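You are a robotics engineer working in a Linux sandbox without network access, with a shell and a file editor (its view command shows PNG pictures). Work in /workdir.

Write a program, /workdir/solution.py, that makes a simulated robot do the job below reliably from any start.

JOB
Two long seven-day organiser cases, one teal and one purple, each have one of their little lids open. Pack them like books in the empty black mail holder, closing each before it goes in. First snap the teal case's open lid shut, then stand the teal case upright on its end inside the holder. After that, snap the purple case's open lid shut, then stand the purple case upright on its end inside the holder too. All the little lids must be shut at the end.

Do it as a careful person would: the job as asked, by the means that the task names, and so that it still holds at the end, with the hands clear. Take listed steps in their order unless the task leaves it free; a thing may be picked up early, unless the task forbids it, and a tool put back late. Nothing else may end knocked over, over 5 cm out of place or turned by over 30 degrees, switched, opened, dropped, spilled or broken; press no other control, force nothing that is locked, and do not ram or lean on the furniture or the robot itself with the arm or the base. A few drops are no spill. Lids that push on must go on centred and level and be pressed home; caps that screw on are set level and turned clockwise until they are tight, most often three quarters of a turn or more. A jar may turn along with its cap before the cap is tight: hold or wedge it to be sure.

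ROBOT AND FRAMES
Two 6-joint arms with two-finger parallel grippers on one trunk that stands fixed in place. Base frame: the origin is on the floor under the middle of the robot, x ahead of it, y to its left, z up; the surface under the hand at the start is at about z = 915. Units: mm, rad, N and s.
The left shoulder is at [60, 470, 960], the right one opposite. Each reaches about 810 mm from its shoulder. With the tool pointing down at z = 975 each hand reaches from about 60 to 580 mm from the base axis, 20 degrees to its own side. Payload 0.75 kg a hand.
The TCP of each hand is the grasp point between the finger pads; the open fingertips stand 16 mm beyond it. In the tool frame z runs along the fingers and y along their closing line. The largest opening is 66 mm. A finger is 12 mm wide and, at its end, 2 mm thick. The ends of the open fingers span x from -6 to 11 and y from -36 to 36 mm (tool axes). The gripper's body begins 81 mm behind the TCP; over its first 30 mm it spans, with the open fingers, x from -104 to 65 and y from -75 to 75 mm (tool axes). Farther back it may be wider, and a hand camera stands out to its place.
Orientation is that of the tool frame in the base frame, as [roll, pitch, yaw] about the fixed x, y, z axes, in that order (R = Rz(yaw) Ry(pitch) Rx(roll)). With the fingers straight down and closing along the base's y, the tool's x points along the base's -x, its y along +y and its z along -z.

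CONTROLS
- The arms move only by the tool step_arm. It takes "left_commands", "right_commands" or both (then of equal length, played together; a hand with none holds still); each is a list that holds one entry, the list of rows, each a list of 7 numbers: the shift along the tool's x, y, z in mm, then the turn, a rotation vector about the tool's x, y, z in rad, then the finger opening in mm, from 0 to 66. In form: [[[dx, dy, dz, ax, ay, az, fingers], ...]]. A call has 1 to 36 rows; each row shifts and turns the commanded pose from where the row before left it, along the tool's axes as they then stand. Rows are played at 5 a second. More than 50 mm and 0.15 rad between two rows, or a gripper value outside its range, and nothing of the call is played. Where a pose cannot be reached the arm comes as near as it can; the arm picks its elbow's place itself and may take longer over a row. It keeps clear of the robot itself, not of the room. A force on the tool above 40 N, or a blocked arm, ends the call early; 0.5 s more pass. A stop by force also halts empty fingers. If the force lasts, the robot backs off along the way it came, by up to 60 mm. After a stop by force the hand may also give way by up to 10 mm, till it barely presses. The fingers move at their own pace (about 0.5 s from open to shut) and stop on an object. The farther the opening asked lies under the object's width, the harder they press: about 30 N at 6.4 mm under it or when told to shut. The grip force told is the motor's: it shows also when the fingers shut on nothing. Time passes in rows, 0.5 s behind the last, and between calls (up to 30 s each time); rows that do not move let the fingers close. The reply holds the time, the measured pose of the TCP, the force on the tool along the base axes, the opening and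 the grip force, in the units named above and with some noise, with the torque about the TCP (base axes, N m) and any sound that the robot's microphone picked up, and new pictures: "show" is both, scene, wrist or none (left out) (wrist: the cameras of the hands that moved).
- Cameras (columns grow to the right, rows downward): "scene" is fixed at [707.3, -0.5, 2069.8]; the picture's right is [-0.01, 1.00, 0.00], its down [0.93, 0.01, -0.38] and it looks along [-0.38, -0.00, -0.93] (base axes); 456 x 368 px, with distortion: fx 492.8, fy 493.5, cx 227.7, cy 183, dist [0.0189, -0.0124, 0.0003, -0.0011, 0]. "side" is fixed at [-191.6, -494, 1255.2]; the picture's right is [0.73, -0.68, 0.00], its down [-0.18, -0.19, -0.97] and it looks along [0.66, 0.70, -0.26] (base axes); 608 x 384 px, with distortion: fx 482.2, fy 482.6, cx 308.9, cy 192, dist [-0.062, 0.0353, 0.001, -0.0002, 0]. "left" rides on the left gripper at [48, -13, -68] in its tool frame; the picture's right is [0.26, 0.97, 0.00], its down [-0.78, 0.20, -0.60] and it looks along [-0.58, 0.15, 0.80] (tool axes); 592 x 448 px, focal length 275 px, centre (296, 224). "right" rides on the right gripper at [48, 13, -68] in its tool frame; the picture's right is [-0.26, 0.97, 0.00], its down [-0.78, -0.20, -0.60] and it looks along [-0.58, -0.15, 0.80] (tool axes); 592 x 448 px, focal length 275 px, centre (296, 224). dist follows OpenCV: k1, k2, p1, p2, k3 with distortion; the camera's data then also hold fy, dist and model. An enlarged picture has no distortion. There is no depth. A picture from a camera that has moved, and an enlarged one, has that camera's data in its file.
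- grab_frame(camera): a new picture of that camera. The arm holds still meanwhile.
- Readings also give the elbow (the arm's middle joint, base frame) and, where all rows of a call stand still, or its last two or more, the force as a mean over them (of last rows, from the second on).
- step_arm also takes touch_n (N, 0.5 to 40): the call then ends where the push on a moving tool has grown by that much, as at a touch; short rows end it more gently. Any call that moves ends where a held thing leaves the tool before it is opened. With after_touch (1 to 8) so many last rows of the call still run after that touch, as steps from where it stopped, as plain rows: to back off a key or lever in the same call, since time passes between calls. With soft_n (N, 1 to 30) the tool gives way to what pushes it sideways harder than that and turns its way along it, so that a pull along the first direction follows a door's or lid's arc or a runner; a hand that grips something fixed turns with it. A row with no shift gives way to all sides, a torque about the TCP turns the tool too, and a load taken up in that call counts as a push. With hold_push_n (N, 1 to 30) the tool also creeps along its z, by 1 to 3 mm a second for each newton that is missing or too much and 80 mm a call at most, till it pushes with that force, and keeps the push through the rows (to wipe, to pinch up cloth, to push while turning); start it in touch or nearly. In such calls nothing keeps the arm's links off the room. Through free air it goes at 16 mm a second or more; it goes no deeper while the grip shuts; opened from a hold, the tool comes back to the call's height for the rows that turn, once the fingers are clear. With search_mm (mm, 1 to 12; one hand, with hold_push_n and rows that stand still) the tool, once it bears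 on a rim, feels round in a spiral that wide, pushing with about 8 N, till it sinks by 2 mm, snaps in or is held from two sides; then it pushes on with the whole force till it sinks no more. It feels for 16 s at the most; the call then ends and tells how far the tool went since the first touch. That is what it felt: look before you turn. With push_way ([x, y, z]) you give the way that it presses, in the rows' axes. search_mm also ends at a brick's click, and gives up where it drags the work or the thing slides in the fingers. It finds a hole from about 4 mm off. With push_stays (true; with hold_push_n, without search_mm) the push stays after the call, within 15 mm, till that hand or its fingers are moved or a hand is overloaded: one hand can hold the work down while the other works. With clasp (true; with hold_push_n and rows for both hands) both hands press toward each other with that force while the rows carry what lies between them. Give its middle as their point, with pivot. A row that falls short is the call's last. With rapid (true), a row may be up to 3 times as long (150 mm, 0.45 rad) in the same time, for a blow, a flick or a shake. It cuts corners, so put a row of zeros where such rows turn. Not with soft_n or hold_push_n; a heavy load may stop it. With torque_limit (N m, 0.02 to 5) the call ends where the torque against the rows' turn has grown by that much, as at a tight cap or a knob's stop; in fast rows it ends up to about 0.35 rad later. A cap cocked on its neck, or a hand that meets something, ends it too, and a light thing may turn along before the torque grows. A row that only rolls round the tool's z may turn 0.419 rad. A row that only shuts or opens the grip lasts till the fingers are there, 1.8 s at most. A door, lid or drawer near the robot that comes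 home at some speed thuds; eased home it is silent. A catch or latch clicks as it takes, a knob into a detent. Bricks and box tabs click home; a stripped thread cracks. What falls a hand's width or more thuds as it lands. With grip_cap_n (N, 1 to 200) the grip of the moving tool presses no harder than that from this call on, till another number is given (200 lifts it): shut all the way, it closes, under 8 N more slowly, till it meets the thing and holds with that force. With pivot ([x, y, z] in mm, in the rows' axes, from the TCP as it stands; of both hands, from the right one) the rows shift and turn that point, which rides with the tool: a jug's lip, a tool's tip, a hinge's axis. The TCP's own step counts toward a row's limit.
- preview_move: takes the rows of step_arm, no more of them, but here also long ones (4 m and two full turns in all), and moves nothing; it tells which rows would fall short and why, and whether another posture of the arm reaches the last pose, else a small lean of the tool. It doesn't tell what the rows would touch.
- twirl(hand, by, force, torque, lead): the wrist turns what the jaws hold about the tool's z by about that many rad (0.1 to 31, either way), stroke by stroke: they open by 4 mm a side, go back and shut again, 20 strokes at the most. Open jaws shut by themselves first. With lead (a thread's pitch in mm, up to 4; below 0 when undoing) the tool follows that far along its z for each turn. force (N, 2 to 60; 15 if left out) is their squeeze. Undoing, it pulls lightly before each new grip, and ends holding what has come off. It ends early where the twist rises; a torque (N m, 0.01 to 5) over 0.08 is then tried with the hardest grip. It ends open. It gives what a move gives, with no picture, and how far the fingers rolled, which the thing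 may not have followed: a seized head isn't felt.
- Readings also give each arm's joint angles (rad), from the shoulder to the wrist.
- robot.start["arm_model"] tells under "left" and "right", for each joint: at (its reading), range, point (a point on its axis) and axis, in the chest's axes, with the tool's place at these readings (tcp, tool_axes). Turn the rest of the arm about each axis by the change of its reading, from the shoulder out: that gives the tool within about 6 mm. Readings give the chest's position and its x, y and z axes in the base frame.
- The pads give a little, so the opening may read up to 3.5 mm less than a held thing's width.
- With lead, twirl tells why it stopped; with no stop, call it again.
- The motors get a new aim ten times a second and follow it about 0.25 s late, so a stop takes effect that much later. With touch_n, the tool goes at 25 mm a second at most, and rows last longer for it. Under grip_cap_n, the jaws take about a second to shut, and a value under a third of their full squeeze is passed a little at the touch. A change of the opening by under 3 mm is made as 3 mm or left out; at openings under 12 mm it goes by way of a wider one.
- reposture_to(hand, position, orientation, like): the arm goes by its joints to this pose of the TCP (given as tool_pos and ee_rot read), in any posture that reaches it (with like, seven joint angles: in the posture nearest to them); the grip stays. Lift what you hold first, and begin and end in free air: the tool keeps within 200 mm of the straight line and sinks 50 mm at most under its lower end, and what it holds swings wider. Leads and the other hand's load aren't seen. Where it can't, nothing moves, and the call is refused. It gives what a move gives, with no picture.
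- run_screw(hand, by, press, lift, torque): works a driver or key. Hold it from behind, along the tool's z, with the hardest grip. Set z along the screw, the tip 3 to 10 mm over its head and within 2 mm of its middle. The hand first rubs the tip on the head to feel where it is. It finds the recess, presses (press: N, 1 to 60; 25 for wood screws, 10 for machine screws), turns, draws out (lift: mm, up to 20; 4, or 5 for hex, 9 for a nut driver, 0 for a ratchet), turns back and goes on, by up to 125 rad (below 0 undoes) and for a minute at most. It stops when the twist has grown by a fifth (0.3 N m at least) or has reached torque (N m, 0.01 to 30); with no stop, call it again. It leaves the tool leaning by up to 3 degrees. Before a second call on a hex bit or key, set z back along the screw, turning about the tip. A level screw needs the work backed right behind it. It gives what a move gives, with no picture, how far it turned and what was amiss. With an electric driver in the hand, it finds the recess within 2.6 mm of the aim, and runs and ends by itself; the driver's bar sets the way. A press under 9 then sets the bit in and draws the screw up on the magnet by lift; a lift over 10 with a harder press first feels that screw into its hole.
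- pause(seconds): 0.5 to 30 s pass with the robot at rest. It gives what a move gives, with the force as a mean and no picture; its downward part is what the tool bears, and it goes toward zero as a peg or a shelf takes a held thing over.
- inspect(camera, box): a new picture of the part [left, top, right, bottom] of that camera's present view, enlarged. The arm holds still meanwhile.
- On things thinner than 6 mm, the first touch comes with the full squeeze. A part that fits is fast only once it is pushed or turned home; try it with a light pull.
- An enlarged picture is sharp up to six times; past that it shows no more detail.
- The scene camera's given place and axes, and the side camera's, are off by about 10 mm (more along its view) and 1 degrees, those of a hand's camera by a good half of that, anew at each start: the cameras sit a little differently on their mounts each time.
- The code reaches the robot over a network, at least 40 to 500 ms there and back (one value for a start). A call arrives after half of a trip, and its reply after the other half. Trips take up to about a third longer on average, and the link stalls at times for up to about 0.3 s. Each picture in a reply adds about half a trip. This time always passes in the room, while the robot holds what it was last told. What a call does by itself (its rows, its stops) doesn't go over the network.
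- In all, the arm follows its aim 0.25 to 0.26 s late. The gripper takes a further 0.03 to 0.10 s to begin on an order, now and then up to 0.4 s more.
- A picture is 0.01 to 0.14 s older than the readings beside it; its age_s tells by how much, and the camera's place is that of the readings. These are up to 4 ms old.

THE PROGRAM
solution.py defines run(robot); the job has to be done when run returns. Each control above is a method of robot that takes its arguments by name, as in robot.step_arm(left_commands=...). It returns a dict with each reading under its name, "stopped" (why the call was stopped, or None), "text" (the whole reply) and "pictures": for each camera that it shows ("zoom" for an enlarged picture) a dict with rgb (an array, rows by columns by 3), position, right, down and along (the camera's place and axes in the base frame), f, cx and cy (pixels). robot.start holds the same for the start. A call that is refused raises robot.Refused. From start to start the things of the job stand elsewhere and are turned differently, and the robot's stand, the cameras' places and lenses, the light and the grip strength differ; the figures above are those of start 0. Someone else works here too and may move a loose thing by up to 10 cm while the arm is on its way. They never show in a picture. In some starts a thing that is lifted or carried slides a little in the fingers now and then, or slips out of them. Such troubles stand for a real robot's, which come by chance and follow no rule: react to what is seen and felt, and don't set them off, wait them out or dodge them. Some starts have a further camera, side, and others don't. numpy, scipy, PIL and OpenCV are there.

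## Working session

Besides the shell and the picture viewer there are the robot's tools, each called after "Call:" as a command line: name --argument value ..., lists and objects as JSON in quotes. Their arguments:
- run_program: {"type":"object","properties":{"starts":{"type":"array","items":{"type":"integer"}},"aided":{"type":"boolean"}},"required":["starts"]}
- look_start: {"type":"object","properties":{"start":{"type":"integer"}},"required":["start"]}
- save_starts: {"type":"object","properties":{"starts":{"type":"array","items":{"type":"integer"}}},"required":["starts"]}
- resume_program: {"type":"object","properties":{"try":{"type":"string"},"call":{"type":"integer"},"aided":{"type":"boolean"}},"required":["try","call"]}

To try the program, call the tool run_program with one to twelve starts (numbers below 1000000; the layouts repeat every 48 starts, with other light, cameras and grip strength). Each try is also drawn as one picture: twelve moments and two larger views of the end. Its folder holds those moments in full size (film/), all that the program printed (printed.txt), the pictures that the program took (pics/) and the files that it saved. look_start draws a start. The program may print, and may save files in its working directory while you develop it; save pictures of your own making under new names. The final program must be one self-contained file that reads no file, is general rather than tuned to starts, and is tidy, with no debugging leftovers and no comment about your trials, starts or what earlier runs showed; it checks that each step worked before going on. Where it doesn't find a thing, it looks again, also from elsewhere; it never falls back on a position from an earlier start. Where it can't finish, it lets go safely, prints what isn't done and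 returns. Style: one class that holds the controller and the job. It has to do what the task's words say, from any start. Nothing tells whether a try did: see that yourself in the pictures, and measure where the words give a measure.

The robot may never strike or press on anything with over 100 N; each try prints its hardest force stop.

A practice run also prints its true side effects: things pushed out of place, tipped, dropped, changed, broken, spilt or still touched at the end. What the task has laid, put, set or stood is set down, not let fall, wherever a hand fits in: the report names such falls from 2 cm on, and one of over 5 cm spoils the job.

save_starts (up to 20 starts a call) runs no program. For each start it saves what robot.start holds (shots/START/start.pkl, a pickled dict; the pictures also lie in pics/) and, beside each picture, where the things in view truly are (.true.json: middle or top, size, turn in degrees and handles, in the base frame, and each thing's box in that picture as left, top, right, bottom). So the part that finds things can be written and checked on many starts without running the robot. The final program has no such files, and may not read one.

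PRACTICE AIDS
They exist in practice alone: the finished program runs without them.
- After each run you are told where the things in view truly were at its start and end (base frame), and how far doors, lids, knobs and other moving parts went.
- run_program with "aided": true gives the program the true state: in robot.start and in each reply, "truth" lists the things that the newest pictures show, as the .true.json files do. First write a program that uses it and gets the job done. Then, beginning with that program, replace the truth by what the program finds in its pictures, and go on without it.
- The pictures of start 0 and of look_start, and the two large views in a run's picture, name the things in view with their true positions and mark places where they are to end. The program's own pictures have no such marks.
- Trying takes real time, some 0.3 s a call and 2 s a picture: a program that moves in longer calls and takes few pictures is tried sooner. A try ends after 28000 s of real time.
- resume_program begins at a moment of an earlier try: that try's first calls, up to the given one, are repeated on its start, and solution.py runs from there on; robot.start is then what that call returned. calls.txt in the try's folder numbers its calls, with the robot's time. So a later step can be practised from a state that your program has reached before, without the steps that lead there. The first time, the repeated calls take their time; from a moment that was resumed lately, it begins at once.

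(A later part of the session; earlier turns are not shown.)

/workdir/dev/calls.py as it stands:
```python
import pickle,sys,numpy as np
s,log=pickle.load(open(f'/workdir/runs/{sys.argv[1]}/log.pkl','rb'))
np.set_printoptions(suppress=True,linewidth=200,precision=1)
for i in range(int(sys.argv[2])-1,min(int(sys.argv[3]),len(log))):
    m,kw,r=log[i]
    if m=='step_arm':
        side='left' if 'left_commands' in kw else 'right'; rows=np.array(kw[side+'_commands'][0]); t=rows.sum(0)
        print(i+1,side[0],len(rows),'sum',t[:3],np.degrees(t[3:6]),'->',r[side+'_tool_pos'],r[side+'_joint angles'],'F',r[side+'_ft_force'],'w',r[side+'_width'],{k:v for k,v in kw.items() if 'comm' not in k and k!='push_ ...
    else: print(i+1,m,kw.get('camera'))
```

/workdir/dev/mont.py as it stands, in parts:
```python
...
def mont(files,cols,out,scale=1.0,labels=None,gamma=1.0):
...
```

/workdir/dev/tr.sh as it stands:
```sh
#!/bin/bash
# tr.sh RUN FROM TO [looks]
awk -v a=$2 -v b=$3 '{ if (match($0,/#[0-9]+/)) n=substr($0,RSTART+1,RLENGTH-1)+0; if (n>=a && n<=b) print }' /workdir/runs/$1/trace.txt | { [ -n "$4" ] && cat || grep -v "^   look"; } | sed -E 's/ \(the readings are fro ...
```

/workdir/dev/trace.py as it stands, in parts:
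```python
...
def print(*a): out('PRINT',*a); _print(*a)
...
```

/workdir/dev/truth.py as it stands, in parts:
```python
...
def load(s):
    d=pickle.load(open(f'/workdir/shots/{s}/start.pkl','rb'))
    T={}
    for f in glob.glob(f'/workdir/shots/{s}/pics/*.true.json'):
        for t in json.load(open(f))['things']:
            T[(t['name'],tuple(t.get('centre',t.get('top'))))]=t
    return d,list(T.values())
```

```bash
cd /workdir; W=230 dev/tr.sh 012_start112 0 999 | head -90
```

```text
survey  #0 t=0
  found teal #2 (312 217 915|-0.1 0.1 -156.1) {3: 70} 
  found purple #2 (410 157 915|-0.0 -0.1 -135.2) {5: 70} 
  found holder #4 (217 314 915|0.1 0.2 45.0) {} 
  found teal #15 (313 215 915|-0.0 0.0 -156.1) {3: 70} 
  found purple #15 (411 155 915|-0.0 -0.1 -135.1) {5: 70} 
  found holder #15 (217 313 915|0.0 0.2 45.3) {} 
shut_lid teal #15 t=27
  plan_closing 1s left risk 0.2 z[ 0.  0. -1.] x[ 0.9 -0.5  0. ]
     ! 37 ['heard'] None
   press 9 #37 (1 -0 -6|-1.0 -1.1 -0.0) [4.9, -6.0, 15.4]
take teal #42 t=70
  plan_standing 4s left risk 6.9 from (-2,-138,159) grasp [-37.  -4.  24.] z[ 0.  0. -1.] x[1. 0. 0.] goal (240,-50,-105)
lay_down  #63 t=104
let_go  #75 t=118
   press 2 #76 (0 -0 -6|-0.1 0.1 -0.0) [0.5, -0.8, 5.6]
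take teal #81 t=125
  plan_standing 2s left risk 5.1 from (240,-49,-105) grasp [-102.8   -4.    28.8] z[1.  0.  0.3] x[ 0.3  0.  -1. ] slot [62.  12.5] facing 90 tilt 0
stand  #104 t=163
let_go  #131 t=202
   press 2 #132 (-1 -0 -7|-0.0 0.1 0.1) [9.3, -5.1, 9.4]
shut_lid purple #137 t=212
  plan_closing 0s right risk 0.4 z[-0.5 -0.2 -0.8] x[-0.8  0.6  0.3]
   move #165 miss (-0 -0 4|0.2 -0.1 0.0)
   press 9 #172 (1 3 -17|1.1 -0.6 -0.1) [8.1, 13.5, 14.2]
   press 13 #173 (0 1 -1|0.9 -0.5 -0.0) [7.3, 13.1, 17.7]
     ! 174 ['heard'] None
   press 18 #174 (0 1 -2|1.2 -0.5 -0.1) [6.0, 10.6, 21.6]
take purple #179 t=274
  plan_standing 4s left risk 7.0 from (24,-249,179) grasp [31.  -4.  28.7] z[ 0.   0.3 -1. ] x[1. 0. 0.] goal (220,-50,75)
lay_down  #199 t=311
let_go  #213 t=334
   press 2 #214 (1 0 -1|0.1 -0.6 0.1) [10.9, 0.8, 0.9]
take purple #219 t=342
  plan_standing 3s left risk 3.2 from (214,-45,79) grasp [102.4  -4.   28.9] z[-1.   0.   0.1] x[-0.1  0.  -1. ] slot [-39.   19.5] facing 90 tilt 0
stand  #243 t=376
     ! 251 ['left hand out of reach, approached as far as the arm can'] None
PRINT setback: the left arm fell short
back_off  #251 t=394
stand  #252 t=396
     ! 253 ['left hand out of reach, approached as far as the arm can'] None
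PRINT setback: the left arm fell short
back_off  #253 t=397
stand  #254 t=399
     ! 257 ['left hand out of reach, approached as far as the arm can'] None
PRINT setback: the left arm fell short
back_off  #257 t=403
stand  #258 t=404
     ! 260 ['left hand out of reach, approached as far as the arm can'] None
PRINT setback: the left arm fell short
back_off  #260 t=407
stand  #261 t=408
     ! 263 ['left hand out of reach, approached as far as the arm can'] None
PRINT setback: the left arm fell short
end #270 real 1916s {'grab_frame:scene': (1, 0.9), 'grab_frame:side': (1, 0.9), 'inspect:scene': (25, 2.1), 'inspect:side': (25, 1.7), 'step_arm:': (185, 8.9), 'grab_frame:left': (28, 1.3), 'grab_frame:right': (5, 0.9)}
```

```bash
cd /workdir; python dev/calls.py 012_start112 244 264; python - <<'E'
import pickle
s,log=pickle.load(open('runs/012_start112/log.pkl','rb'))
print(log[250][2]['text'])
print(s['arm_model']['left'])
E
```

```text
244 l 8 sum [-32.4  -5.8  76.2] [19.8 11.1 -8.9] -> [371.7, 447.5, 1030.5] [-0.581, 0.136, 0.0, 2.227, 1.323, 1.772, -2.244] F [0.5, 0.7, -9.0] w 51.5   
245 l 7 sum [-52.9 -10.5  67.1] [12.4 12.3 -4.5] -> [383.7, 376.5, 1073.2] [-0.307, 0.049, 0.0, 2.019, 1.243, 1.728, -1.866] F [0.3, 1.6, -9.3] w 51.5   
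246 l 6 sum [-38.6 -22.   33.8] [ 4.5 16.1 -5.5] -> [372.8, 332.9, 1103.8] [-0.115, -0.017, 0.0, 1.822, 1.056, 1.719, -1.496] F [1.2, -0.1, -9.0] w 51.5   
247 l 6 sum [-46.1 -30.   14.6] [-3.8 13.1 -4.1] -> [356.2, 292.8, 1141.8] [0.086, -0.093, 0.0, 1.642, 0.866, 1.691, -1.133] F [0.9, 0.8, -7.8] w 51.5   
248 l 7 sum [-26.5 -36.    4.6] [-6.9 15.5 -5.9] -> [334.1, 262.8, 1166.7] [0.326, -0.094, 0.0, 1.426, 0.581, 1.752, -0.75] F [0.4, 0.4, -9.7] w 51.5   
249 l 7 sum [-21.1 -39.9 -26.3] [-13.3   6.   -7.4] -> [308.6, 238.8, 1207.3] [0.585, -0.106, 0.0, 1.225, 0.29, 1.813, -0.363] F [0.4, 0.2, -9.7] w 51.5   
250 l 9 sum [ 45.4 -64.1 -84.3] [-9.2  1.8 -5.4] -> [222.2, 265.5, 1284.7] [0.873, -0.204, 0.0, 0.991, 0.042, 2.096, -0.042] F [1.4, 0.4, -9.9] w 51.5   
251 l 3 sum [21.8 -5.   0.6] [-2.3  7.5 -8.6] -> [206.7, 277.9, 1284.0] [0.915, -0.204, 0.0, 0.976, 0.007, 2.194, 0.091] F [0.2, 2.3, -9.5] w 51.5   
252 l 5 sum [-19.2   3.9   3.3] [ 1.4 -4.8  6.5] -> [222.6, 266.6, 1286.8] [0.867, -0.204, 0.0, 0.983, 0.042, 2.098, -0.042] F [3.3, -6.7, 13.8] w 51.5   
253 l 5 sum [ 19.1 -32.3   4. ] [-2.3  8.  -8.3] -> [190.4, 261.9, 1281.4] [1.025, -0.195, 0.0, 0.979, -0.021, 2.189, 0.187] F [1.3, -0.2, 4.4] w 51.5   
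254 l 6 sum [-18.   27.5  -2.2] [ 1.6 -5.5  6.3] -> [223.6, 264.4, 1283.6] [0.873, -0.194, 0.0, 0.983, 0.04, 2.105, -0.028] F [2.3, -4.3, 13.2] w 51.5   
255 l 5 sum [ 5.4 14.4 -6.5] [ 7.1 -1.3 -4.4] -> [235.8, 276.2, 1284.1] [0.677, -0.199, 0.0, 1.0, 0.243, 2.103, -0.04] F [9.3, -8.0, 16.3] w 51.5   
256 l 4 sum [23.8  8.3 -2.3] [ 5.2  6.2 -6.7] -> [228.2, 296.8, 1279.2] [0.564, -0.209, 0.0, 1.031, 0.354, 2.19, 0.002] F [7.9, -6.7, 13.9] w 51.5   
257 l 2 sum [ 3.4 -0.2 -0.7] [ 0.8  1.5 -1.3] -> [227.3, 297.5, 1278.8] [0.562, -0.209, 0.0, 1.033, 0.358, 2.194, 0.012] F [7.8, -6.6, 11.4] w 51.5   
258 l 1 sum [-1.2  0.  -0.2] [-0.3 -0.3  0.6] -> [227.2, 297.6, 1278.7] [0.562, -0.209, 0.0, 1.035, 0.358, 2.194, 0.01] F [6.9, -3.9, 8.5] w 51.5   
259 l 4 sum [-15.3 -11.3  -0.9] [-5.8 -2.3  3.1] -> [223.0, 284.8, 1287.7] [0.703, -0.204, 0.0, 0.977, 0.216, 2.166, 0.016] F [-5.9, 7.5, -17.5] w 51.5   
260 l 5 sum [  9.5 -16.1   8.5] [-8.7  4.6 -1.9] -> [216.7, 274.6, 1280.5] [0.859, -0.18, 0.0, 0.969, 0.056, 2.19, 0.094] F [5.5, -3.9, 11.2] w 51.5   
261 l 5 sum [ 1.6 10.8 -8.7] [ 6.  -2.7  1.2] -> [225.7, 282.1, 1283.5] [0.709, -0.19, 0.0, 0.977, 0.213, 2.173, 0.017] F [6.6, -6.3, 10.8] w 51.5   
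262 l 7 sum [-14.  -38.2  13.1] [-8.   0.1  2.8] -> [202.7, 249.9, 1279.1] [1.012, -0.171, 0.0, 0.97, -0.026, 2.143, 0.126] F [-4.0, 10.5, -18.6] w 51.5   
263 l 2 sum [17.9 -5.9 -3.7] [-0.7  4.3 -4.6] -> [193.1, 252.7, 1278.1] [1.042, -0.162, 0.0, 0.96, -0.031, 2.194, 0.211] F [0.2, 2.1, -4.7] w 51.5   
264 l 4 sum [-26.1   6.2   9.1] [-7.1 -9.2 -1.5] -> [216.4, 233.4, 1269.7] [1.129, -0.18, 0.0, 1.047, -0.227, 2.025, 0.232] F [6.4, -10.3, 16.3] w 51.5   
clock: 393.9
left_tool_pos: [206.7, 277.9, 1284.0]
left_ee_rot: [-3.121, 0.174, 2.318]
left_ft_force: [0.2, 2.3, -9.5]
left_moment: [-0.29, -0.1, -0.1]
left_width: 51.5
left_grip_force: 22.9
left_joint angles: [0.915, -0.204, 0.0, 0.976, 0.007, 2.194, 0.091]
left_elbow: [58.1, 472.0, 1266.0]
left hand out of reach, approached as far as the arm can: row 3 (row 3: joint 5 at its end (1 is at the shoulder); short by 6.0 mm and 0.052 rad)
right_tool_pos: [-39.6, -217.2, 1124.8]
right_ee_rot: [-3.126, 0.003, -1.206]
right_ft_force: [-1.4, 1.1, -0.1]
right_moment: [0.0, 0.0, 0.01]
right_width: 65.5
right_grip_force: 0.1
right_joint angles: [1.957, -0.271, 0.0, 1.642, -0.016, 1.768, 0.017]
right_elbow: [69.0, -491.0, 1265.0]
left joints allow a turn about the tool's z of: [3.142, -2.967]
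chest position: [-0.0, -0.1, 960.0]
chest axes: [[1.0, 0.0, 0.0], [0.0, 1.0, 0.0], [0.0, 0.0, 1.0]]
{'at': [0.06615, -0.10402, 0.0, 1.53432, -0.0014, 1.72089, 0.0672], 'range': [[-3.05433, 3.05433], [-1.81514, 1.22173], [0.0, 0.0], [0.03491, 3.10669], [-3.05433, 3.05433], [-1.8326, 2.19911], [-3.05433, 3.05433]], 'point': [[60.0, 470.0, -48.1], [60.0, 470.0, 0.0], [60.0, 470.0, 0.0], [88.0, 468.1, 304.6], [285.6, 455.0, 332.6], [384.4, 448.5, 346.6], [383.4, 448.7, 241.8]], 'axis': [[0.0, 0.0, -1.0], [0.0662, 0.9978, 0.0], [0.0, 0.0, 0.0], [0.0662, 0.9978, 0.0], [-0.988, 0.0655, -0.1401], [0.066, 0.9978, 0.0014], [0.0096, -0.002, 1.0]], 'slides': [False, False, False, False, False, False, False], 'tcp': [382.6, 448.9, 146.8], 'tool_axes': [[-1.0, -0.0019, 0.0088], [-0.0019, 1.0, 0.002], [-0.0088, 0.002, -1.0]]}
```

```bash
cd /workdir; W=200 dev/tr.sh 012_start113 170 999 | head -50;  W=200 dev/tr.sh 012_start136 0 999 | head -70
```

```text
take purple #174 t=305
  plan_standing 7s right risk 5.2 from (-6,-255,5) grasp [-99.4  -4.   26. ] z[ 0.5  0.  -0.9] x[-0.9  0.  -0.5] goal (-40,-155,-0)
   move #192 miss (-1 0 -4|-0.4 0.3 0.5)
lay_down  #204 t=358
let_go  #219 t=378
   press 2 #220 (1 2 -7|1.3 -0.4 0.1) [5.3, 19.1, 2.1]
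take purple #225 t=388
  plan_standing 2s left risk 4.5 from (-49,-155,-0) grasp [-99.4  -4.   26. ] z[ 0.5  0.  -0.9] x[-0.9  0.  -0.5] goal (280,-50,-90)
lay_down  #249 t=430
let_go  #265 t=459
   press 2 #266 (1 1 -8|-0.0 0.2 -0.0) [1.5, 1.7, 5.8]
take purple #271 t=469
  plan_standing 2s left risk 1.8 from (279,-48,-91) grasp [-102.4   -4.    28.9] z[1.  0.  0.1] x[ 0.1  0.  -1. ] slot [-31.   19.5] facing 90 tilt 0
stand  #291 t=501
PRINT setback: there is no clear way for the left arm
stand  #291 t=501
PRINT setback: there is no clear way for the left arm
stand  #291 t=501
PRINT setback: there is no clear way for the left arm
stand  #291 t=501
PRINT setback: there is no clear way for the left arm
end #304 real 2397s {'grab_frame:scene': (1, 1.1), 'grab_frame:side': (1, 1.5), 'inspect:scene': (31, 3.4), 'inspect:side': (31, 2.9), 'step_arm:': (200, 9.9), 'grab_frame:left': (32, 2.0), 'grab_fram
survey  #0 t=0
  found teal #2 (313 272 915|-0.1 0.0 55.9) {3: 70} 
  found purple #2 (442 226 915|-0.0 -0.1 -143.5) {5: 70} 
  found holder #4 (210 318 915|0.1 0.1 45.5) {} 
  found teal #13 (310 271 915|-0.0 -0.0 55.5) {3: 70} 
  found purple #13 (439 224 915|0.0 -0.0 -143.6) {5: 70} 
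  found holder #13 (210 317 915|0.1 0.1 45.6) {} 
shut_lid teal #13 t=25
  plan_closing 0s left risk 2.8 z[ 0.3  0.  -1. ] x[0. 1. 0.]
   press 9 #36 (4 -3 -13|-0.8 -1.0 -0.2) [5.8, -7.9, 17.4]
     ! 37 ['heard'] None
   press 13 #37 (-0 1 -3|0.1 -0.0 0.0) [1.8, -6.3, 21.3]
take teal #42 t=72
  plan_standing 7s left risk 7.6 from (37,-109,11) grasp [-99.   -4.   28.7] z[ 0.   0.3 -1. ] x[-1.  0.  0.] goal (280,-50,-90)
lay_down  #64 t=108
let_go  #77 t=127
   press 2 #78 (0 -1 -6|-0.1 -0.1 -0.1) [2.6, 1.3, 7.3]
take teal #83 t=135
  plan_standing 2s left risk 6.4 from (278,-46,-92) grasp [-99.1  -4.   23.4] z[-0.3  0.  -1. ] x[-1.   0.   0.3] goal (240,-50,-105)
lay_down  #100 t=156
let_go  #111 t=167
   press 2 #112 (1 0 -4|0.1 0.2 0.0) [3.9, -1.2, 7.0]
take teal #117 t=176
  plan_standing 3s left risk 5.0 from (237,-47,-104) grasp [-102.8   -4.    28.8] z[1.  0.  0.3] x[ 0.3  0.  -1. ] slot [-31.   12.5] facing 90 tilt 0
stand  #139 t=212
let_go  #171 t=253
   press 2 #172 (1 -2 -3|-0.2 -0.2 0.0) [1.8, -3.7, 9.2]
PRINT setback: the teal case is not seen where it should be
survey  #177 t=262
  found purple #182 (447 217 915|0.0 -0.0 -144.0) {5: 70} 
shut_lid purple #182 t=271
  plan_closing 0s right risk 1.0 z[-0.7 -0.4 -0.6] x[-0.4  0.9 -0.1]
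   move #189 miss (-2 1 4|0.0 -0.2 0.2)
   press 9 #207 (2 3 -9|1.5 -1.0 0.2) [5.0, 9.6, 11.7]
     ! 208 ['heard'] None
   press 13 #208 (1 2 -2|1.2 -0.7 0.1) [3.2, 6.3, 15.8]
PRINT setback: the purple case has been moved
survey  #213 t=314
  found purple #222 (464 163 915|0.0 -0.0 -142.1) {} 
take purple #222 t=329
  plan_standing 6s right risk 9.9 from (67,-282,173) grasp [99.9 -4.  27.1] z[-0.7  0.  -0.7] x[ 0.7  0.  -0.7] goal (40,-200,-150)
lay_down  #247 t=366
let_go  #261 t=380
   press 2 #262 (3 3 -9|0.9 -0.4 -0.3) [2.5, 3.1, 6.4]
take purple #267 t=388
  plan_standing 3s left risk 8.2 from (42,-197,-150) grasp [-37.  -4.  24.] z[ 0.  0. -1.] x[1. 0. 0.] goal (220,-50,-105)
lay_down  #293 t=425
let_go  #304 t=436
   press 2 #305 (1 -0 -6|-0.0 0.1 0.0) [2.6, -0.4, 6.1]
take purple #310 t=445
  plan_standing 3s left risk 5.0 from (222,-52,-106) grasp [-102.4   -4.    28.9] z[1.  0.  0.1] x[ 0.1  0.  -1. ] slot [65.3  8.1] facing 80 tilt 0
stand  #331 t=476
     ! 338 ['left hand out of reach, approached as far as the arm can'] None
PRINT setback: the left arm fell short
back_off  #338 t=493
stand  #339 t=496
     ! 342 ['left hand out of reach, approached as far as the arm can'] None
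PRINT setback: the left arm fell short
back_off  #342 t=502
stand  #343 t=503
     ! 345 ['left hand out of reach, approached as far as the arm can'] None
PRINT setback: the left arm fell short
end #352 real 2475s {'grab_frame:scene': (1, 1.0), 'grab_frame:side': (1, 0.9), 'inspect:scene': (38, 1.8), 'inspect:side': (38, 1.7), 'step_arm:': (228, 9.4), 'grab_frame:left': (35, 1.2), 'grab_fram
```

```bash
cd /workdir; W=200 dev/tr.sh 012_start99 0 999 | head -70; W=200 dev/tr.sh 012_start103 0 999 | head -80
```

```text
survey  #0 t=0
  found teal #2 (529 -74 915|0.0 -0.0 175.1) {3: 70} 
  found purple #2 (382 -220 915|-0.1 -0.1 -170.1) {5: 70} 
  found holder #4 (380 19 915|0.0 0.0 0.2) {} 
  found teal #17 (530 -73 915|-0.0 0.0 175.1) {3: 70} 
  found purple #17 (381 -223 915|0.0 -0.1 -169.8) {5: 70} 
  found holder #17 (382 20 915|0.1 0.1 0.1) {} 
shut_lid teal #17 t=30
  plan_closing 0s right risk 0.4 z[-0.3 -0.5 -0.8] x[-1.   0.1  0.2]
   press 9 #39 (1 1 -23|0.6 -0.5 -0.1) [2.8, 2.2, 9.8]
     ! 40 ['heard'] None
   press 13 #40 (1 3 -3|1.1 -1.0 -0.0) [7.9, 7.7, 16.2]
take teal #45 t=79
  plan_standing 3s right risk 4.8 from (150,-93,175) grasp [-36.6  -3.6  30.7] z[-0.5 -0.2 -0.8] x[ 0.9 -0.1 -0.5] goal (-20,-140,-165)
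   move #60 miss (-0 0 -4|-0.2 0.5 0.2)
   move #68 miss (1 1 5|0.1 -0.6 0.2)
     ! 69 [] stopped in row 1 (right hand): the force on the tool passed its limit at 40 N
PRINT setback: stopped in row 1 (right hand): the force on the tool passed its limit at 40 N
back_off  #69 t=124
survey  #72 t=134
  found teal #79 (528 -75 915|0.0 -0.0 175.0) {} 
  found purple #79 (382 -222 915|0.0 -0.1 -170.0) {5: 70} 
  found holder #79 (381 22 915|0.0 0.1 -0.2) {} 
take teal #79 t=143
  plan_standing 2s right risk 4.8 from (147,-96,175) grasp [-65.4  -4.4  27.8] z[-0.5 -0.2 -0.8] x[-0.9  0.1  0.5] goal (-20,-140,-165)
PRINT setback: the fingers have missed the teal case
back_off  #97 t=176
survey  #100 t=183
  found teal #109 (524 -78 915|0.0 0.0 174.3) {} 
  found purple #109 (382 -221 915|0.1 -0.1 -170.0) {5: 70} 
  found holder #109 (381 23 915|0.0 0.1 -0.2) {} 
take teal #109 t=195
  plan_standing 4s right risk 4.6 from (143,-100,175) grasp [-70.6  -3.6  30.7] z[-0.5 -0.2 -0.8] x[ 0.9 -0.1 -0.5] goal (-20,-140,-165)
   move #128 miss (1 1 5|0.1 -0.4 0.4)
lay_down  #133 t=235
let_go  #146 t=253
   press 2 #147 (1 1 -8|-0.0 -0.0 -0.0) [1.2, 1.4, 5.2]
take teal #152 t=262
  plan_standing 3s right risk 0.8 from (-20,-141,-166) grasp [65. -4. 24.] z[ 0.  0. -1.] x[1. 0. 0.] slot [54.  19.5] facing 90 tilt 0
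stand  #171 t=291
PRINT setback: the teal case is not seen where it should be
back_off  #198 t=327
stand  #199 t=335
let_go  #229 t=367
   press 2 #230 (-0 1 -14|0.7 0.2 0.3) [0.2, 0.5, 7.4]
shut_lid purple #235 t=376
  plan_closing 0s right risk 0.1 z[-0.3  0.  -1. ] x[-1.   0.   0.3]
   press 9 #251 (0 0 0|0.1 -0.1 0.0) [0.1, -0.4, 14.5]
     ! 252 ['heard'] None
   press 13 #252 (0 1 -2|0.1 -0.3 -0.0) [1.2, 1.1, 18.5]
take purple #257 t=417
  plan_standing 2s right risk 0.8 from (-0,-243,-171) grasp [71. -4. 24.] z[ 0.  0. -1.] x[-1.  0.  0.] slot [54.  19.5] facing 90 tilt -0
stand  #274 t=439
   move #288 miss (3 0 -5|-0.4 0.5 -0.0)
   move #323 miss (1 -1 -4|-0.1 0.1 0.2)
PRINT setback: the purple case is not seen where it should be
back_off  #334 t=511
stand  #336 t=527
PRINT setback: the purple case is not seen where it should be
end #348 real 2430s {'grab_frame:scene': (1, 0.9), 'grab_frame:side': (1, 1.2), 'inspect:scene': (35, 2.7), 'inspect:side': (35, 2.2), 'step_arm:': (236, 8.6), 'grab_frame:right': (40, 1.6)}
survey  #0 t=0
  found teal #2 (511 -47 915|-0.1 0.1 7.7) {3: 70} 
  found purple #2 (497 -130 915|-0.0 0.1 -1.6) {5: 70} 
  found holder #4 (473 109 915|-0.1 0.1 -0.2) {} 
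  found teal #10 (512 -44 915|-0.1 0.0 7.7) {3: 70} 
  found purple #10 (498 -128 915|-0.0 0.1 -1.5) {5: 70} 
  found holder #10 (474 110 915|-0.1 0.1 -0.2) {} 
shut_lid teal #10 t=16
  plan_closing 0s right risk 0.9 z[ 0.7  0.  -0.7] x[-0.6  0.5 -0.6]
   press 9 #35 (3 2 -2|1.7 -2.0 -0.0) [6.5, 10.0, 11.2]
   press 13 #36 (1 2 -1|1.0 -1.1 0.2) [6.6, 9.8, 16.9]
   press 18 #37 (1 1 -0|0.8 -0.8 -0.2) [4.2, 6.4, 21.6]
     ! 38 ['heard'] None
   press 24 #38 (0 2 -2|1.1 -1.3 0.3) [0.5, 3.5, 26.9]
take teal #43 t=72
  plan_standing 2s right risk 3.8 from (38,-155,8) grasp [-31.1  -4.   24.9] z[ 0.3  0.  -1. ] x[-1.   0.  -0.3] slot [35.4 13.2] facing 70 tilt 15
stand  #61 t=100
PRINT setback: the holder has been moved
back_off  #89 t=133
stand  #90 t=141
   move #96 miss (-1 -1 4|0.2 -0.5 0.2)
   move #121 miss (1 0 -5|-0.1 0.3 -0.1)
let_go  #126 t=179
   press 2 #127 (0 2 -13|1.2 -0.3 0.2) [12.6, 11.6, 7.0]
shut_lid purple #132 t=188
  plan_closing 0s right risk 1.1 z[ 0.7  0.  -0.7] x[-0.4 -0.9 -0.4]
PRINT setback: the right hand is held up
back_off  #149 t=216
survey  #151 t=221
  found purple #156 (502 -123 915|-0.0 0.0 -1.5) {5: 70} 
shut_lid purple #156 t=228
  plan_closing 0s right risk 1.2 z[ 0.7  0.  -0.7] x[-0. -1. -0.]
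   move #177 miss (-1 0 -4|-0.5 0.3 -0.1)
   press 9 #179 (3 0 -1|0.9 -1.8 0.1) [5.9, 9.9, 11.9]
   press 13 #180 (1 0 -0|0.6 -1.0 -0.1) [2.2, 6.0, 16.1]
   press 18 #181 (2 1 -1|0.5 -1.0 0.1) [3.7, 6.2, 21.3]
   press 24 #182 (2 1 -1|0.6 -1.4 0.0) [-0.2, 2.3, 26.7]
     ! 183 ['heard'] stopped in row 7 (right hand): the force on the tool passed its limit at 43 N
PRINT setback: stopped in row 7 (right hand): the force on the tool passed its limit at 43 N
back_off  #183 t=274
survey  #185 t=283
  found purple #190 (504 -129 915|-0.1 0.0 -4.2) {5: 4} 
shut_lid purple #190 t=290
  plan_closing 0s right risk 0.8 z[ 0.7 -0.2 -0.7] x[-0.6 -0.6 -0.5]
   press 9 #216 (3 1 -3|-0.1 -1.4 0.3) [4.3, 6.0, 12.5]
   press 13 #217 (1 1 -1|0.3 -0.7 0.1) [1.6, 4.0, 17.1]
   press 18 #218 (2 1 -0|0.2 -1.1 0.1) [6.5, 8.5, 22.8]
   press 24 #219 (2 1 -0|0.4 -1.0 0.3) [4.2, 7.9, 27.2]
   press 30 #220 (2 1 -1|0.5 -1.4 0.2) [-0.7, 2.9, 34.0]
PRINT setback: the lid of the purple case has not snapped shut
survey  #225 t=342
  found purple #230 (506 -127 915|-0.0 -0.0 -4.2) {5: 4} 
shut_lid purple #230 t=354
  plan_closing 0s right risk 0.8 z[ 0.7 -0.2 -0.7] x[-0.4 -0.9 -0.1]
   press 9 #250 (3 1 -16|-0.1 -1.3 0.2) [2.7, 5.5, 11.2]
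   press 13 #251 (1 1 -1|0.4 -1.0 0.2) [1.8, 3.7, 16.3]
   press 18 #252 (2 1 -1|0.2 -0.9 0.0) [-1.9, 2.1, 21.3]
   press 24 #253 (1 1 0|0.4 -0.4 0.2) [4.8, 7.8, 29.9]
   press 30 #254 (1 1 -0|0.4 -0.1 0.3) [8.2, 9.1, 37.7]
PRINT setback: the lid of the purple case has not snapped shut
end #262 real 1527s {'grab_frame:scene': (1, 1.2), 'grab_frame:side': (1, 1.7), 'inspect:scene': (23, 2.0), 'inspect:side': (23, 1.6), 'step_arm:': (189, 6.9), 'grab_frame:right': (25, 1.2)}
```

```bash
cd /workdir; python dev/calls.py 012_start99 58 70; W=260 dev/tr.sh 012_start99 56 69 1;  python dev/calls.py 012_start99 92 97; W=260 dev/tr.sh 012_start99 88 97 1; cat dev/replay.py
```

```text
58 r 2 sum [ 1.4 -1.4 -1.7] [ 0.3  0.4 -0.3] -> [552.1, -83.2, 961.7] [0.738, 0.649, 0.0, 1.031, -0.281, 0.956, 0.963] F [-9.1, -7.8, -1.4] w 65.9   
59 r 2 sum [-1.4  2.4 -6.9] [-0.6 -0.2 -0.5] -> [549.8, -82.4, 960.6] [0.738, 0.649, 0.0, 1.031, -0.265, 0.963, 0.939] F [-9.2, -8.1, -4.5] w 65.9   
60 r 2 sum [-4.2  2.1 -6.8] [-0.5 -0.9  0.7] -> [550.5, -82.4, 960.7] [0.738, 0.649, 0.0, 1.031, -0.271, 0.962, 0.951] F [6.6, 5.9, 0.0] w 65.9   
61 grab_frame right
62 r 2 sum [-2.5  1.2  0.7] [-0.5 -0.7  0.2] -> [553.5, -81.5, 962.1] [0.738, 0.648, 0.0, 1.037, -0.284, 0.939, 0.962] F [13.5, 12.2, 3.0] w 65.9   
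63 r 6 sum [ 1.1  0.1 32.2] [-0.1  0.4  0. ] -> [567.5, -75.5, 948.9] [0.728, 0.71, 0.0, 0.974, -0.278, 0.922, 0.955] F [-16.4, -14.0, -0.2] w 65.9   
64 r 3 sum [ 5.6 -3.6 12.7] [ 0.6  0.8 -0.3] -> [568.9, -75.7, 940.3] [0.724, 0.726, 0.0, 0.969, -0.269, 0.92, 0.951] F [-11.4, -7.7, 5.0] w 65.9   
65 r 2 sum [ 2.5 -1.4  4.9] [ 0.3  0.3 -0.4] -> [569.5, -74.8, 940.0] [0.724, 0.728, 0.0, 0.969, -0.267, 0.915, 0.941] F [-14.7, -10.9, 6.8] w 65.9   
66 r 2 sum [ 3.8 -2.2  4.5] [0.7 0.5 0. ] -> [570.0, -74.7, 939.9] [0.726, 0.731, 0.0, 0.963, -0.274, 0.918, 0.948] F [-15.0, -11.4, 7.5] w 65.9   
67 r 2 sum [ 3.1 -2.3  3.8] [0.4 0.4 0.1] -> [570.0, -74.7, 939.8] [0.726, 0.731, 0.0, 0.963, -0.274, 0.918, 0.946] F [-1.2, 2.2, 15.8] w 65.7   
68 r 3 sum [ 6.3 -4.9  7.3] [0.8 0.9 0.1] -> [570.3, -74.8, 939.9] [0.726, 0.731, 0.0, 0.963, -0.278, 0.918, 0.948] F [1.2, 3.7, 20.6] w 65.5   
69 r 2 sum [-0. -0.  0.] [ 0. -0.  0.] -> [570.7, -75.3, 939.9] [0.726, 0.733, 0.0, 0.962, -0.281, 0.918, 0.948] F [-9.9, -9.8, -2.6] w 56.1  stopped in row 1 (right hand): the force on the tool passed its limit at 40 N (the readings are from after the stop); the commanded pose is now the measured one 
70 r 2 sum [-0. -0. -0.] [-0. -0. -0.] -> [571.1, -74.3, 940.2] [0.728, 0.731, 0.0, 0.965, -0.284, 0.911, 0.949] F [3.2, 3.1, 1.7] w 65.7   
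   move #60 miss (-0 0 -4|-0.2 0.5 0.2)
   look #61 s0.6 t:192/221 p:0/0 h:0/0 skew(-3 7 -9|-0.5 -0.1 2.5) et(8 2 -0|-0.7 0.0 -0.3) ep(6 3 -1|-0.8 -0.2 -0.5) eh(7 3 0|0.0 0.1 -0.1)
   move #68 miss (1 1 5|0.1 -0.6 0.2)
     ! 69 [] stopped in row 1 (right hand): the force on the tool passed its limit at 40 N
PRINT setback: stopped in row 1 (right hand): the force on the tool passed its limit at 40 N
back_off  #69 t=124
92 r 2 sum [-1.3  0.7  4.5] [-0.4 -0.4 -0.3] -> [574.5, -78.8, 959.8] [0.728, 0.771, 0.0, 0.813, -0.293, 1.075, -2.224] F [-20.3, -17.9, -4.7] w 65.9   
93 r 6 sum [-0.7 -1.9 32.9] [ 0.3 -0.2  0.1] -> [589.5, -74.0, 935.6] [0.717, 0.862, 0.0, 0.726, -0.284, 1.07, -2.234] F [-20.4, -15.6, 2.0] w 65.9   
94 r 2 sum [-0.7 -0.6  4.1] [ 0.2  0.  -0.1] -> [591.8, -71.8, 935.6] [0.716, 0.871, 0.0, 0.709, -0.281, 1.066, -2.244] F [-15.1, -10.8, 4.8] w 65.9   
95 r 2 sum [-2.2  2.   2.7] [-0.4 -0.3  0.2] -> [592.2, -71.6, 935.7] [0.716, 0.871, 0.0, 0.709, -0.281, 1.065, -2.243] F [-12.8, -9.7, 5.8] w 65.9   
96 r 2 sum [-4.1  3.5  3.7] [-0.7 -0.5  0.3] -> [592.2, -71.9, 935.6] [0.717, 0.869, 0.0, 0.716, -0.29, 1.059, -2.236] F [-11.4, -9.3, 6.4] w 65.5   
97 r 2 sum [0. 0. 0.] [-0.  0.  0.] -> [592.6, -72.6, 934.7] [0.716, 0.867, 0.0, 0.723, -0.29, 1.052, -2.234] F [10.3, 11.9, 14.7] w 56.1   
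   look #88 s1.5 t:76/100,262/287,323/418 p:83/89,308/335,0/0 h:125/168,90/90,14/14 skew(8 0 -8|3.1 -0.1 3.3) et(8 3 -0|-0.7 0.0 -0.4) ep(6 4 -1|-0.6 -0.2 -0.5) eh(7 4 0|0.0 0.1 -0.2)
   look #91 s0.6 t:291/395 p:0/0 h:14/16 skew(8 1 -8|3.2 0.1 3.5) et(8 3 -0|-0.7 0.0 -0.4) ep(6 4 -1|-0.6 -0.2 -0.5) eh(7 4 0|0.1 0.1 -0.1)
PRINT setback: the fingers have missed the teal case
back_off  #97 t=176
# replay.py RUN [stop_call] [draw_from]: feeds a logged run to the current sources; resyncs on pictures
import sys,os,pickle
os.environ['REPLAY']='1'
exec(''.join(open(f'/workdir/src/{f}.py').read() for f in('geometry','vision','planning','job'))+open('/workdir/dev/trace.py').read())
sys.path.insert(0,'/workdir/dev'); from mont import mont
class End(BaseException): pass
class Fake:
    class Refused(Exception): pass
    def __init__(s,run,stop):
        s.start,s.log=pickle.load(open(f'/workdir/runs/{run}/log.pkl','rb')); s.i=0; s.stop=min(stop,len(s.log)); s.last=dict(s.start); s.start=s.last; s.idle=0; s.used=set()
    def step_arm(s,**kw):
        while s.i in s.used: s.i+=1
        if s.i>=s.stop: raise End
        key=lambda kw: [(k,v[0][-1][6]) if 'comm' in k else k for k,v in kw.items()]
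        j=s.i
        while j<s.stop and s.log[j][0]=='step_arm':
            if key(s.log[j][1])==key(kw): s.last=dict(s.log[j][2]); s.i=j+1; s.idle=0; return s.last
            j+=1
        s.idle+=1
        if s.idle>40: raise End
        return s.last
    def pic(s,name,camera):
        while s.i<s.stop:
            j=s.i
            while j<len(s.log) and s.log[j][0]!='step_arm':
                if j not in s.used and s.log[j][0]==name and s.log[j][1]['camera']==camera: s.used.add(j); REC[0].n=j; return s.log[j][2]
                j+=1
            if j>=s.stop: break
            s.i=j+1; s.last.clear(); s.last.update(s.log[j][2]); P[0].update(s.last)
        raise End
    def grab_frame(s,camera): return s.pic('grab_frame',camera)
    def inspect(s,camera,box): return s.pic('inspect',camera)
def draw_sights(belief,S):
    ims=[]
    for view in {id(s.view):s.view for s in S}.values():
        im=(255*(np.clip(view.im,0,255)/255)**0.7).astype(np.uint8)[...,::-1].copy()
        for s in S:
            if s.view is not view: continue
            M=relation(belief,s)[0]; f=match(s,M,4)
            if f is None: continue
            for u,r,w in zip(project(view,apply(M,f.P)),misses(view,M,f),f.weight):
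                cv2.circle(im,tuple(np.round(u).astype(int).tolist()),1,(0,255,0) if w>0 and abs(r)<1.6 else (0,0,255),-1)
        ims.append(im)
    return ims
Packer.move=lambda s,arm,T,*a,**k: [s.play(arm,T[None],40) for _ in range(2)]
REC=[None]; P=[None]; PICS={}
def replay(run,stop=10**6,draw_from=10**6,quiet=False):
    global DRAW,out
    r=Rec(Fake(run,stop)); REC[0]=r; p=P[0]=Packer(r)
    def d(self,res):
        if r.n>=draw_from: PICS[r.n]=draw_sights(self.belief,[s for S in res.values() for s in S])
    DRAW=d
    if not quiet: out=lambda *a: _print(*a,flush=True)
    try: p.run()
    except (End,RuntimeError): pass
    return p
if __name__=='__main__':
    a=sys.argv; p=replay(a[1],*map(int,a[2:]))
    if PICS: mont([im for k in PICS for im in PICS[k]][-9:],3,'/tmp/replay.png',0.8)
```

```bash
cd /workdir; W=250 dev/tr.sh 012_start99 165 235 1 | grep look | sed -E 's/ ep\([^)]*\)//'; echo; W=250 dev/tr.sh 012_start99 270 348 1 | grep look | sed -E 's/ et\([^)]*\)//'; ls runs/012_start99 runs/012_start99/film
```

```text
   look #171 s2.0 t:47/55,229/252,233/307 p:204/219,312/335,78/102 h:86/168,93/107,6/10 skew(-2 9 -11|-2.3 -0.4 2.4) slip(-2 -2 3|-2.3 -0.8 -0.7) w48.3 et(6 4 -1|0.2 0.0 -0.4) eh(7 4 0|0.1 0.1 0.2)
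   look #181 s1.6 t:46/60,41/72,196/253 p:83/97,312/340,0/0 h:78/110,130/140,19/43 skew(10 11 -11|-2.9 1.0 1.5) slip(-2 -2 2|-2.6 -0.5 -0.8) w47.7 et(5 5 -0|-0.7 -0.9 0.6) eh(7 3 0|0.1 0.1 0.3)
   look #187 s0.5 t:57/61,37/78,193/252 p:95/108,306/339,0/0 h:67/114,114/120,14/38 skew(10 11 -11|-3.2 0.9 1.4) slip(-2 -2 2|-2.8 -0.4 -0.8) w47.7 et(5 5 -0|-0.7 -1.0 0.1) eh(7 3 0|0.1 0.1 0.3)
   look #193 s1.4 t:27/39,16/71,133/252 p:84/103,307/334,0/0 h:73/122,101/106,18/38 skew(9 14 -11|-4.1 0.7 1.6) slip(-2 -2 2|-3.5 -0.2 -0.6) w45.8 et(5 7 -1|-0.7 -0.8 3.4) eh(7 3 0|0.1 0.1 0.2)
   look #198 s2.0 t:13/25,30/67,111/255 p:82/97,312/335,0/0 h:69/129,79/79,29/42 skew(8 14 -13|-3.5 1.4 2.0) slip(-2 -2 2|-4.4 -0.1 -0.6) w45.8 et(5 5 1|0.3 -0.1 3.1) eh(7 3 0|0.1 0.1 0.2)
   look #207 s1.8 t:62/76,67/101,187/270 p:100/112,309/339,0/0 h:52/94,156/175,5/13 skew(9 12 -12|-3.2 1.4 2.3) slip(-2 -2 1|-5.8 -0.4 -0.7) w45.8 et(4 6 -0|-0.4 -0.2 1.9) eh(6 3 0|0.1 0.1 0.2)
   look #214 s1.2 t:51/56,56/96,233/303 p:100/110,313/339,0/0 h:60/100,154/160,4/16 skew(9 12 -11|-3.0 1.1 1.9) slip(-2 -2 1|-6.5 -0.3 -0.7) w45.8 et(4 5 -1|-0.7 -0.4 1.3) eh(6 4 0|0.1 0.1 0.1)
   look #223 s0.7 t:31/42,23/88,217/300 p:99/110,313/334,0/0 h:74/117,123/134,15/23 skew(8 13 -11|-2.9 0.7 1.6) slip(-2 -2 1|-6.8 -0.3 -0.6) w45.8 et(5 6 -0|-0.5 -0.8 1.7) eh(6 4 0|0.1 0.1 0.1)
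   look #229 s0.8 t:18/35,35/66,183/300 p:106/114,311/335,0/0 h:75/134,133/138,11/23 skew(6 15 -11|-2.6 0.5 1.6) slip(-2 -2 1|-6.9 -0.3 -0.6) w45.8 et(6 5 -0|-0.6 -1.0 1.7) eh(6 4 0|0.2 0.1 0.1)
   look #235 s1.5 t:18/50,62/86,171/220 p:117/134,315/335,0/0 h:79/144,118/119,100/130 skew(6 14 -13|-2.3 0.6 2.0) et(6 3 0|0.1 -0.0 2.2) eh(6 4 0|0.2 0.1 0.1)

   look #274 s2.9 t:19/52,40/61,0/0 p:148/167,213/232,116/163 h:85/159,127/141,0/0 skew(7 -2 -11|2.3 0.5 2.8) slip(1 -4 0|0.0 -0.3 0.3) w48.5 ep(6 2 -1|-0.4 -0.2 -0.3) eh(6 3 0|0.1 0.1 0.1)
   look #282 s1.2 t:16/47,8/21,0/0 p:50/83,53/88,114/155 h:59/93,122/141,0/0 skew(-4 -5 -12|2.2 -1.4 1.7) slip(1 -4 0|0.2 0.1 0.3) w48.5 ep(5 5 0|-0.7 -0.8 0.8) eh(6 3 0|0.1 0.1 0.2)
   look #291 s0.5 t:18/52,26/44,0/0 p:50/84,59/105,116/165 h:54/102,123/134,0/0 skew(-4 -6 -12|2.2 -1.2 1.6) slip(1 -4 0|0.4 0.1 0.4) w48.5 ep(6 5 -1|-0.7 -0.7 0.5) eh(6 3 0|0.2 0.1 0.3)
   look #301 s0.6 t:16/46,21/38,0/0 p:49/65,61/104,116/166 h:54/101,120/137,0/0 skew(-4 -6 -11|2.4 -1.3 1.6) slip(1 -4 0|0.4 0.1 0.4) w48.5 ep(5 5 -1|-0.6 -1.0 0.6) eh(6 3 0|0.1 0.1 0.3)
   look #313 s1.7 t:16/51,36/56,7/11 p:31/40,21/93,106/163 h:64/124,116/131,9/10 skew(-5 -7 -12|2.1 -1.3 1.4) slip(1 -4 0|0.6 0.4 0.5) w48.3 ep(5 5 3|-0.5 -0.9 0.7) eh(6 3 0|0.2 0.1 0.3)
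   look #326 s1.2 t:18/51,55/77,14/15 p:25/40,15/52,80/159 h:65/126,121/123,0/0 skew(-4 -9 -13|2.2 -0.9 1.7) slip(1 -4 -0|1.0 1.6 0.5) w47.0 ep(5 3 1|-0.9 -0.4 4.5) eh(6 3 0|0.2 0.1 0.3)
   look #334 s0.6 t:21/53,54/76,18/18 p:13/30,13/49,79/158 h:65/127,122/122,0/0 skew(-4 -9 -13|2.4 -0.8 1.6) slip(1 -4 -0|1.4 1.6 0.5) w47.0 ep(5 2 2|-1.1 -0.6 4.2) eh(6 3 0|0.2 0.1 0.3)
   look #342 s1.6 t:19/53,63/81,0/0 p:22/44,44/105,56/158 h:60/114,90/104,0/0 skew(-5 -5 -13|2.6 -1.9 2.3) slip(0 -4 -2|2.0 1.0 0.3) w45.4 ep(2 3 0|-0.6 0.3 7.4) eh(6 3 0|0.2 0.1 0.3)
runs/012_start99:
calls.txt
film
film.png
log.pkl
pics
printed.txt
solution.py
trace.txt

runs/012_start99/film:
00_0s.png
01_19s.png
02_52s.png
03_77s.png
04_112s.png
05_141s.png
06_182s.png
07_233s.png
08_289s.png
09_357s.png
10_448s.png
11_552s.png
```

View /workdir/runs/012_start99/film.png

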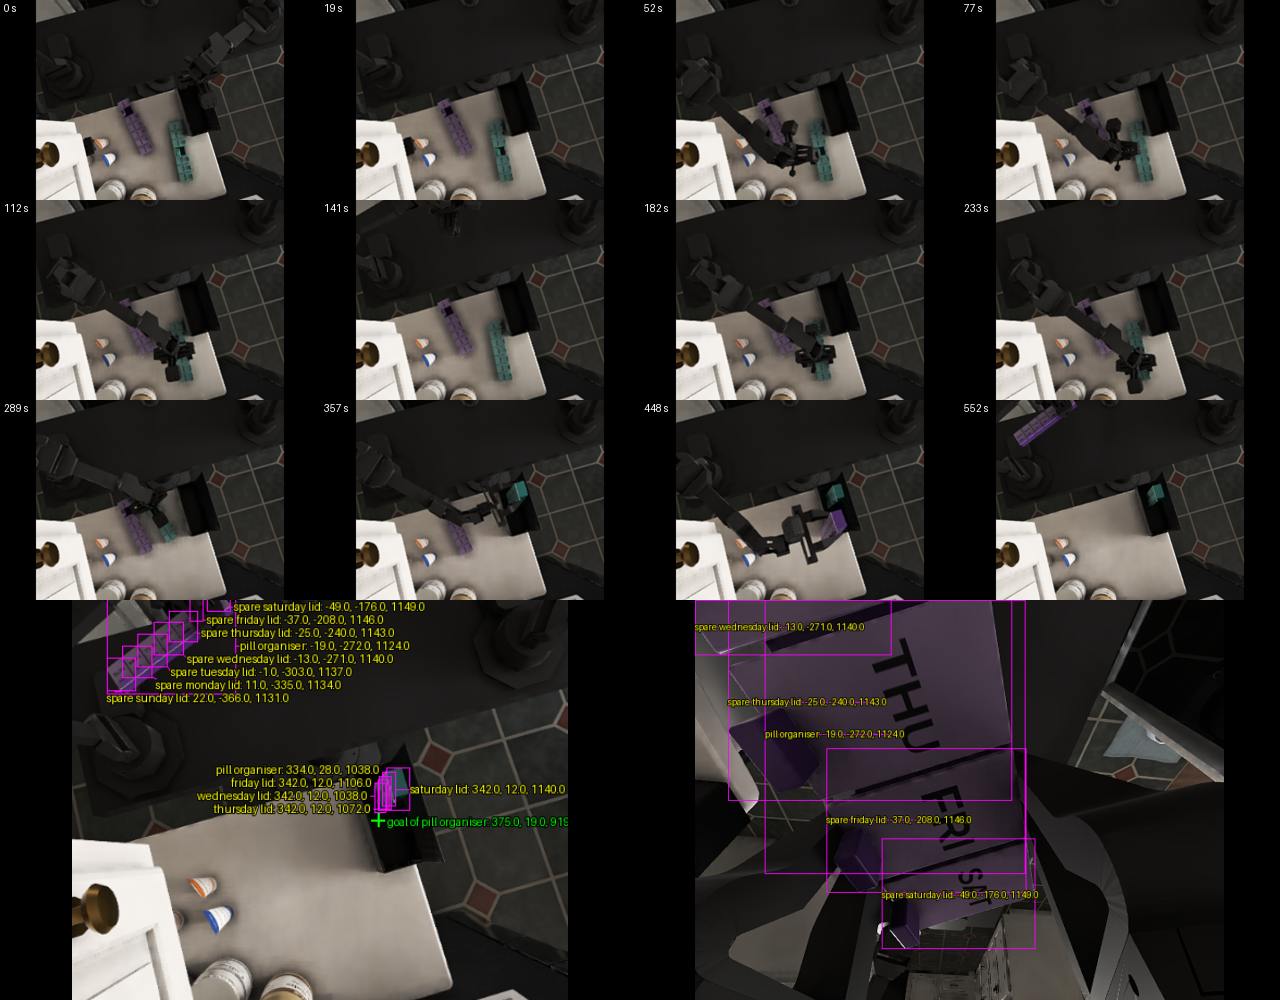

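```bash
cd /workdir; export OMP_NUM_THREADS=1 OPENBLAS_NUM_THREADS=1; python dev/calls.py 012_start99 186 198 | cut -c1-170; python - <<'E'
import pickle,sys
sys.path.insert(0,'dev'); from mont import mont
s,log=pickle.load(open('runs/012_start99/log.pkl','rb'))
ims=[]
for i in (185,186,187,196,197,198):
    m,kw,r=log[i-1]
    for k,p in r['pictures'].items(): ims.append((255*(p['rgb'][...,::-1]/255.)**0.6).astype('uint8')); print(i,m,kw)
mont(ims,3,'/tmp/a.png',0.8)
E
```

```text
186 inspect scene
187 inspect side
188 r 5 sum [-25.2  -1.1   0.1] [0.1 0.2 0. ] -> [430.8, 24.3, 1196.9] [0.644, 0.483, 0.0, 1.084, 1.559, 1.04, 1.562] F [3.6, 3.6, 4.2] w 47.7   
189 r 5 sum [-31.6  -3.   -0.3] [0.3 0.1 0.4] -> [430.1, 23.2, 1165.1] [0.644, 0.483, 0.0, 1.192, 1.625, 1.04, 1.438] F [3.2, 2.3, 3.7] w 45.8   
190 r 2 sum [ 0.2 -3.6  0.9] [1.1 0.1 0.3] -> [427.2, 22.8, 1165.3] [0.644, 0.483, 0.0, 1.192, 1.625, 1.054, 1.449] F [-12.3, -9.3, -2.9] w 45.8   
191 grab_frame right
192 inspect scene
193 inspect side
194 r 5 sum [-29.3  -0.9   1. ] [ 1.1 -0.2 -0.6] -> [425.3, 24.2, 1138.5] [0.644, 0.51, 0.0, 1.237, 1.658, 1.079, 1.36] F [-7.2, -4.3, 0.0] w 45.8   
195 r 5 sum [-28.1   0.1  -0.7] [ 0.  0. -0.] -> [425.4, 24.4, 1110.8] [0.644, 0.532, 0.0, 1.292, 1.695, 1.091, 1.272] F [-0.8, 0.2, 4.1] w 45.8   
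196 grab_frame right
197 inspect scene
198 inspect side
185 grab_frame {'camera': 'right'}
186 inspect {'camera': 'scene', 'box': [110, 97, 385, 320]}
187 inspect {'camera': 'side', 'box': [50, 13, 608, 365]}
196 grab_frame {'camera': 'right'}
197 inspect {'camera': 'scene', 'box': [109, 98, 382, 319]}
198 inspect {'camera': 'side', 'box': [112, 71, 576, 364]}
```

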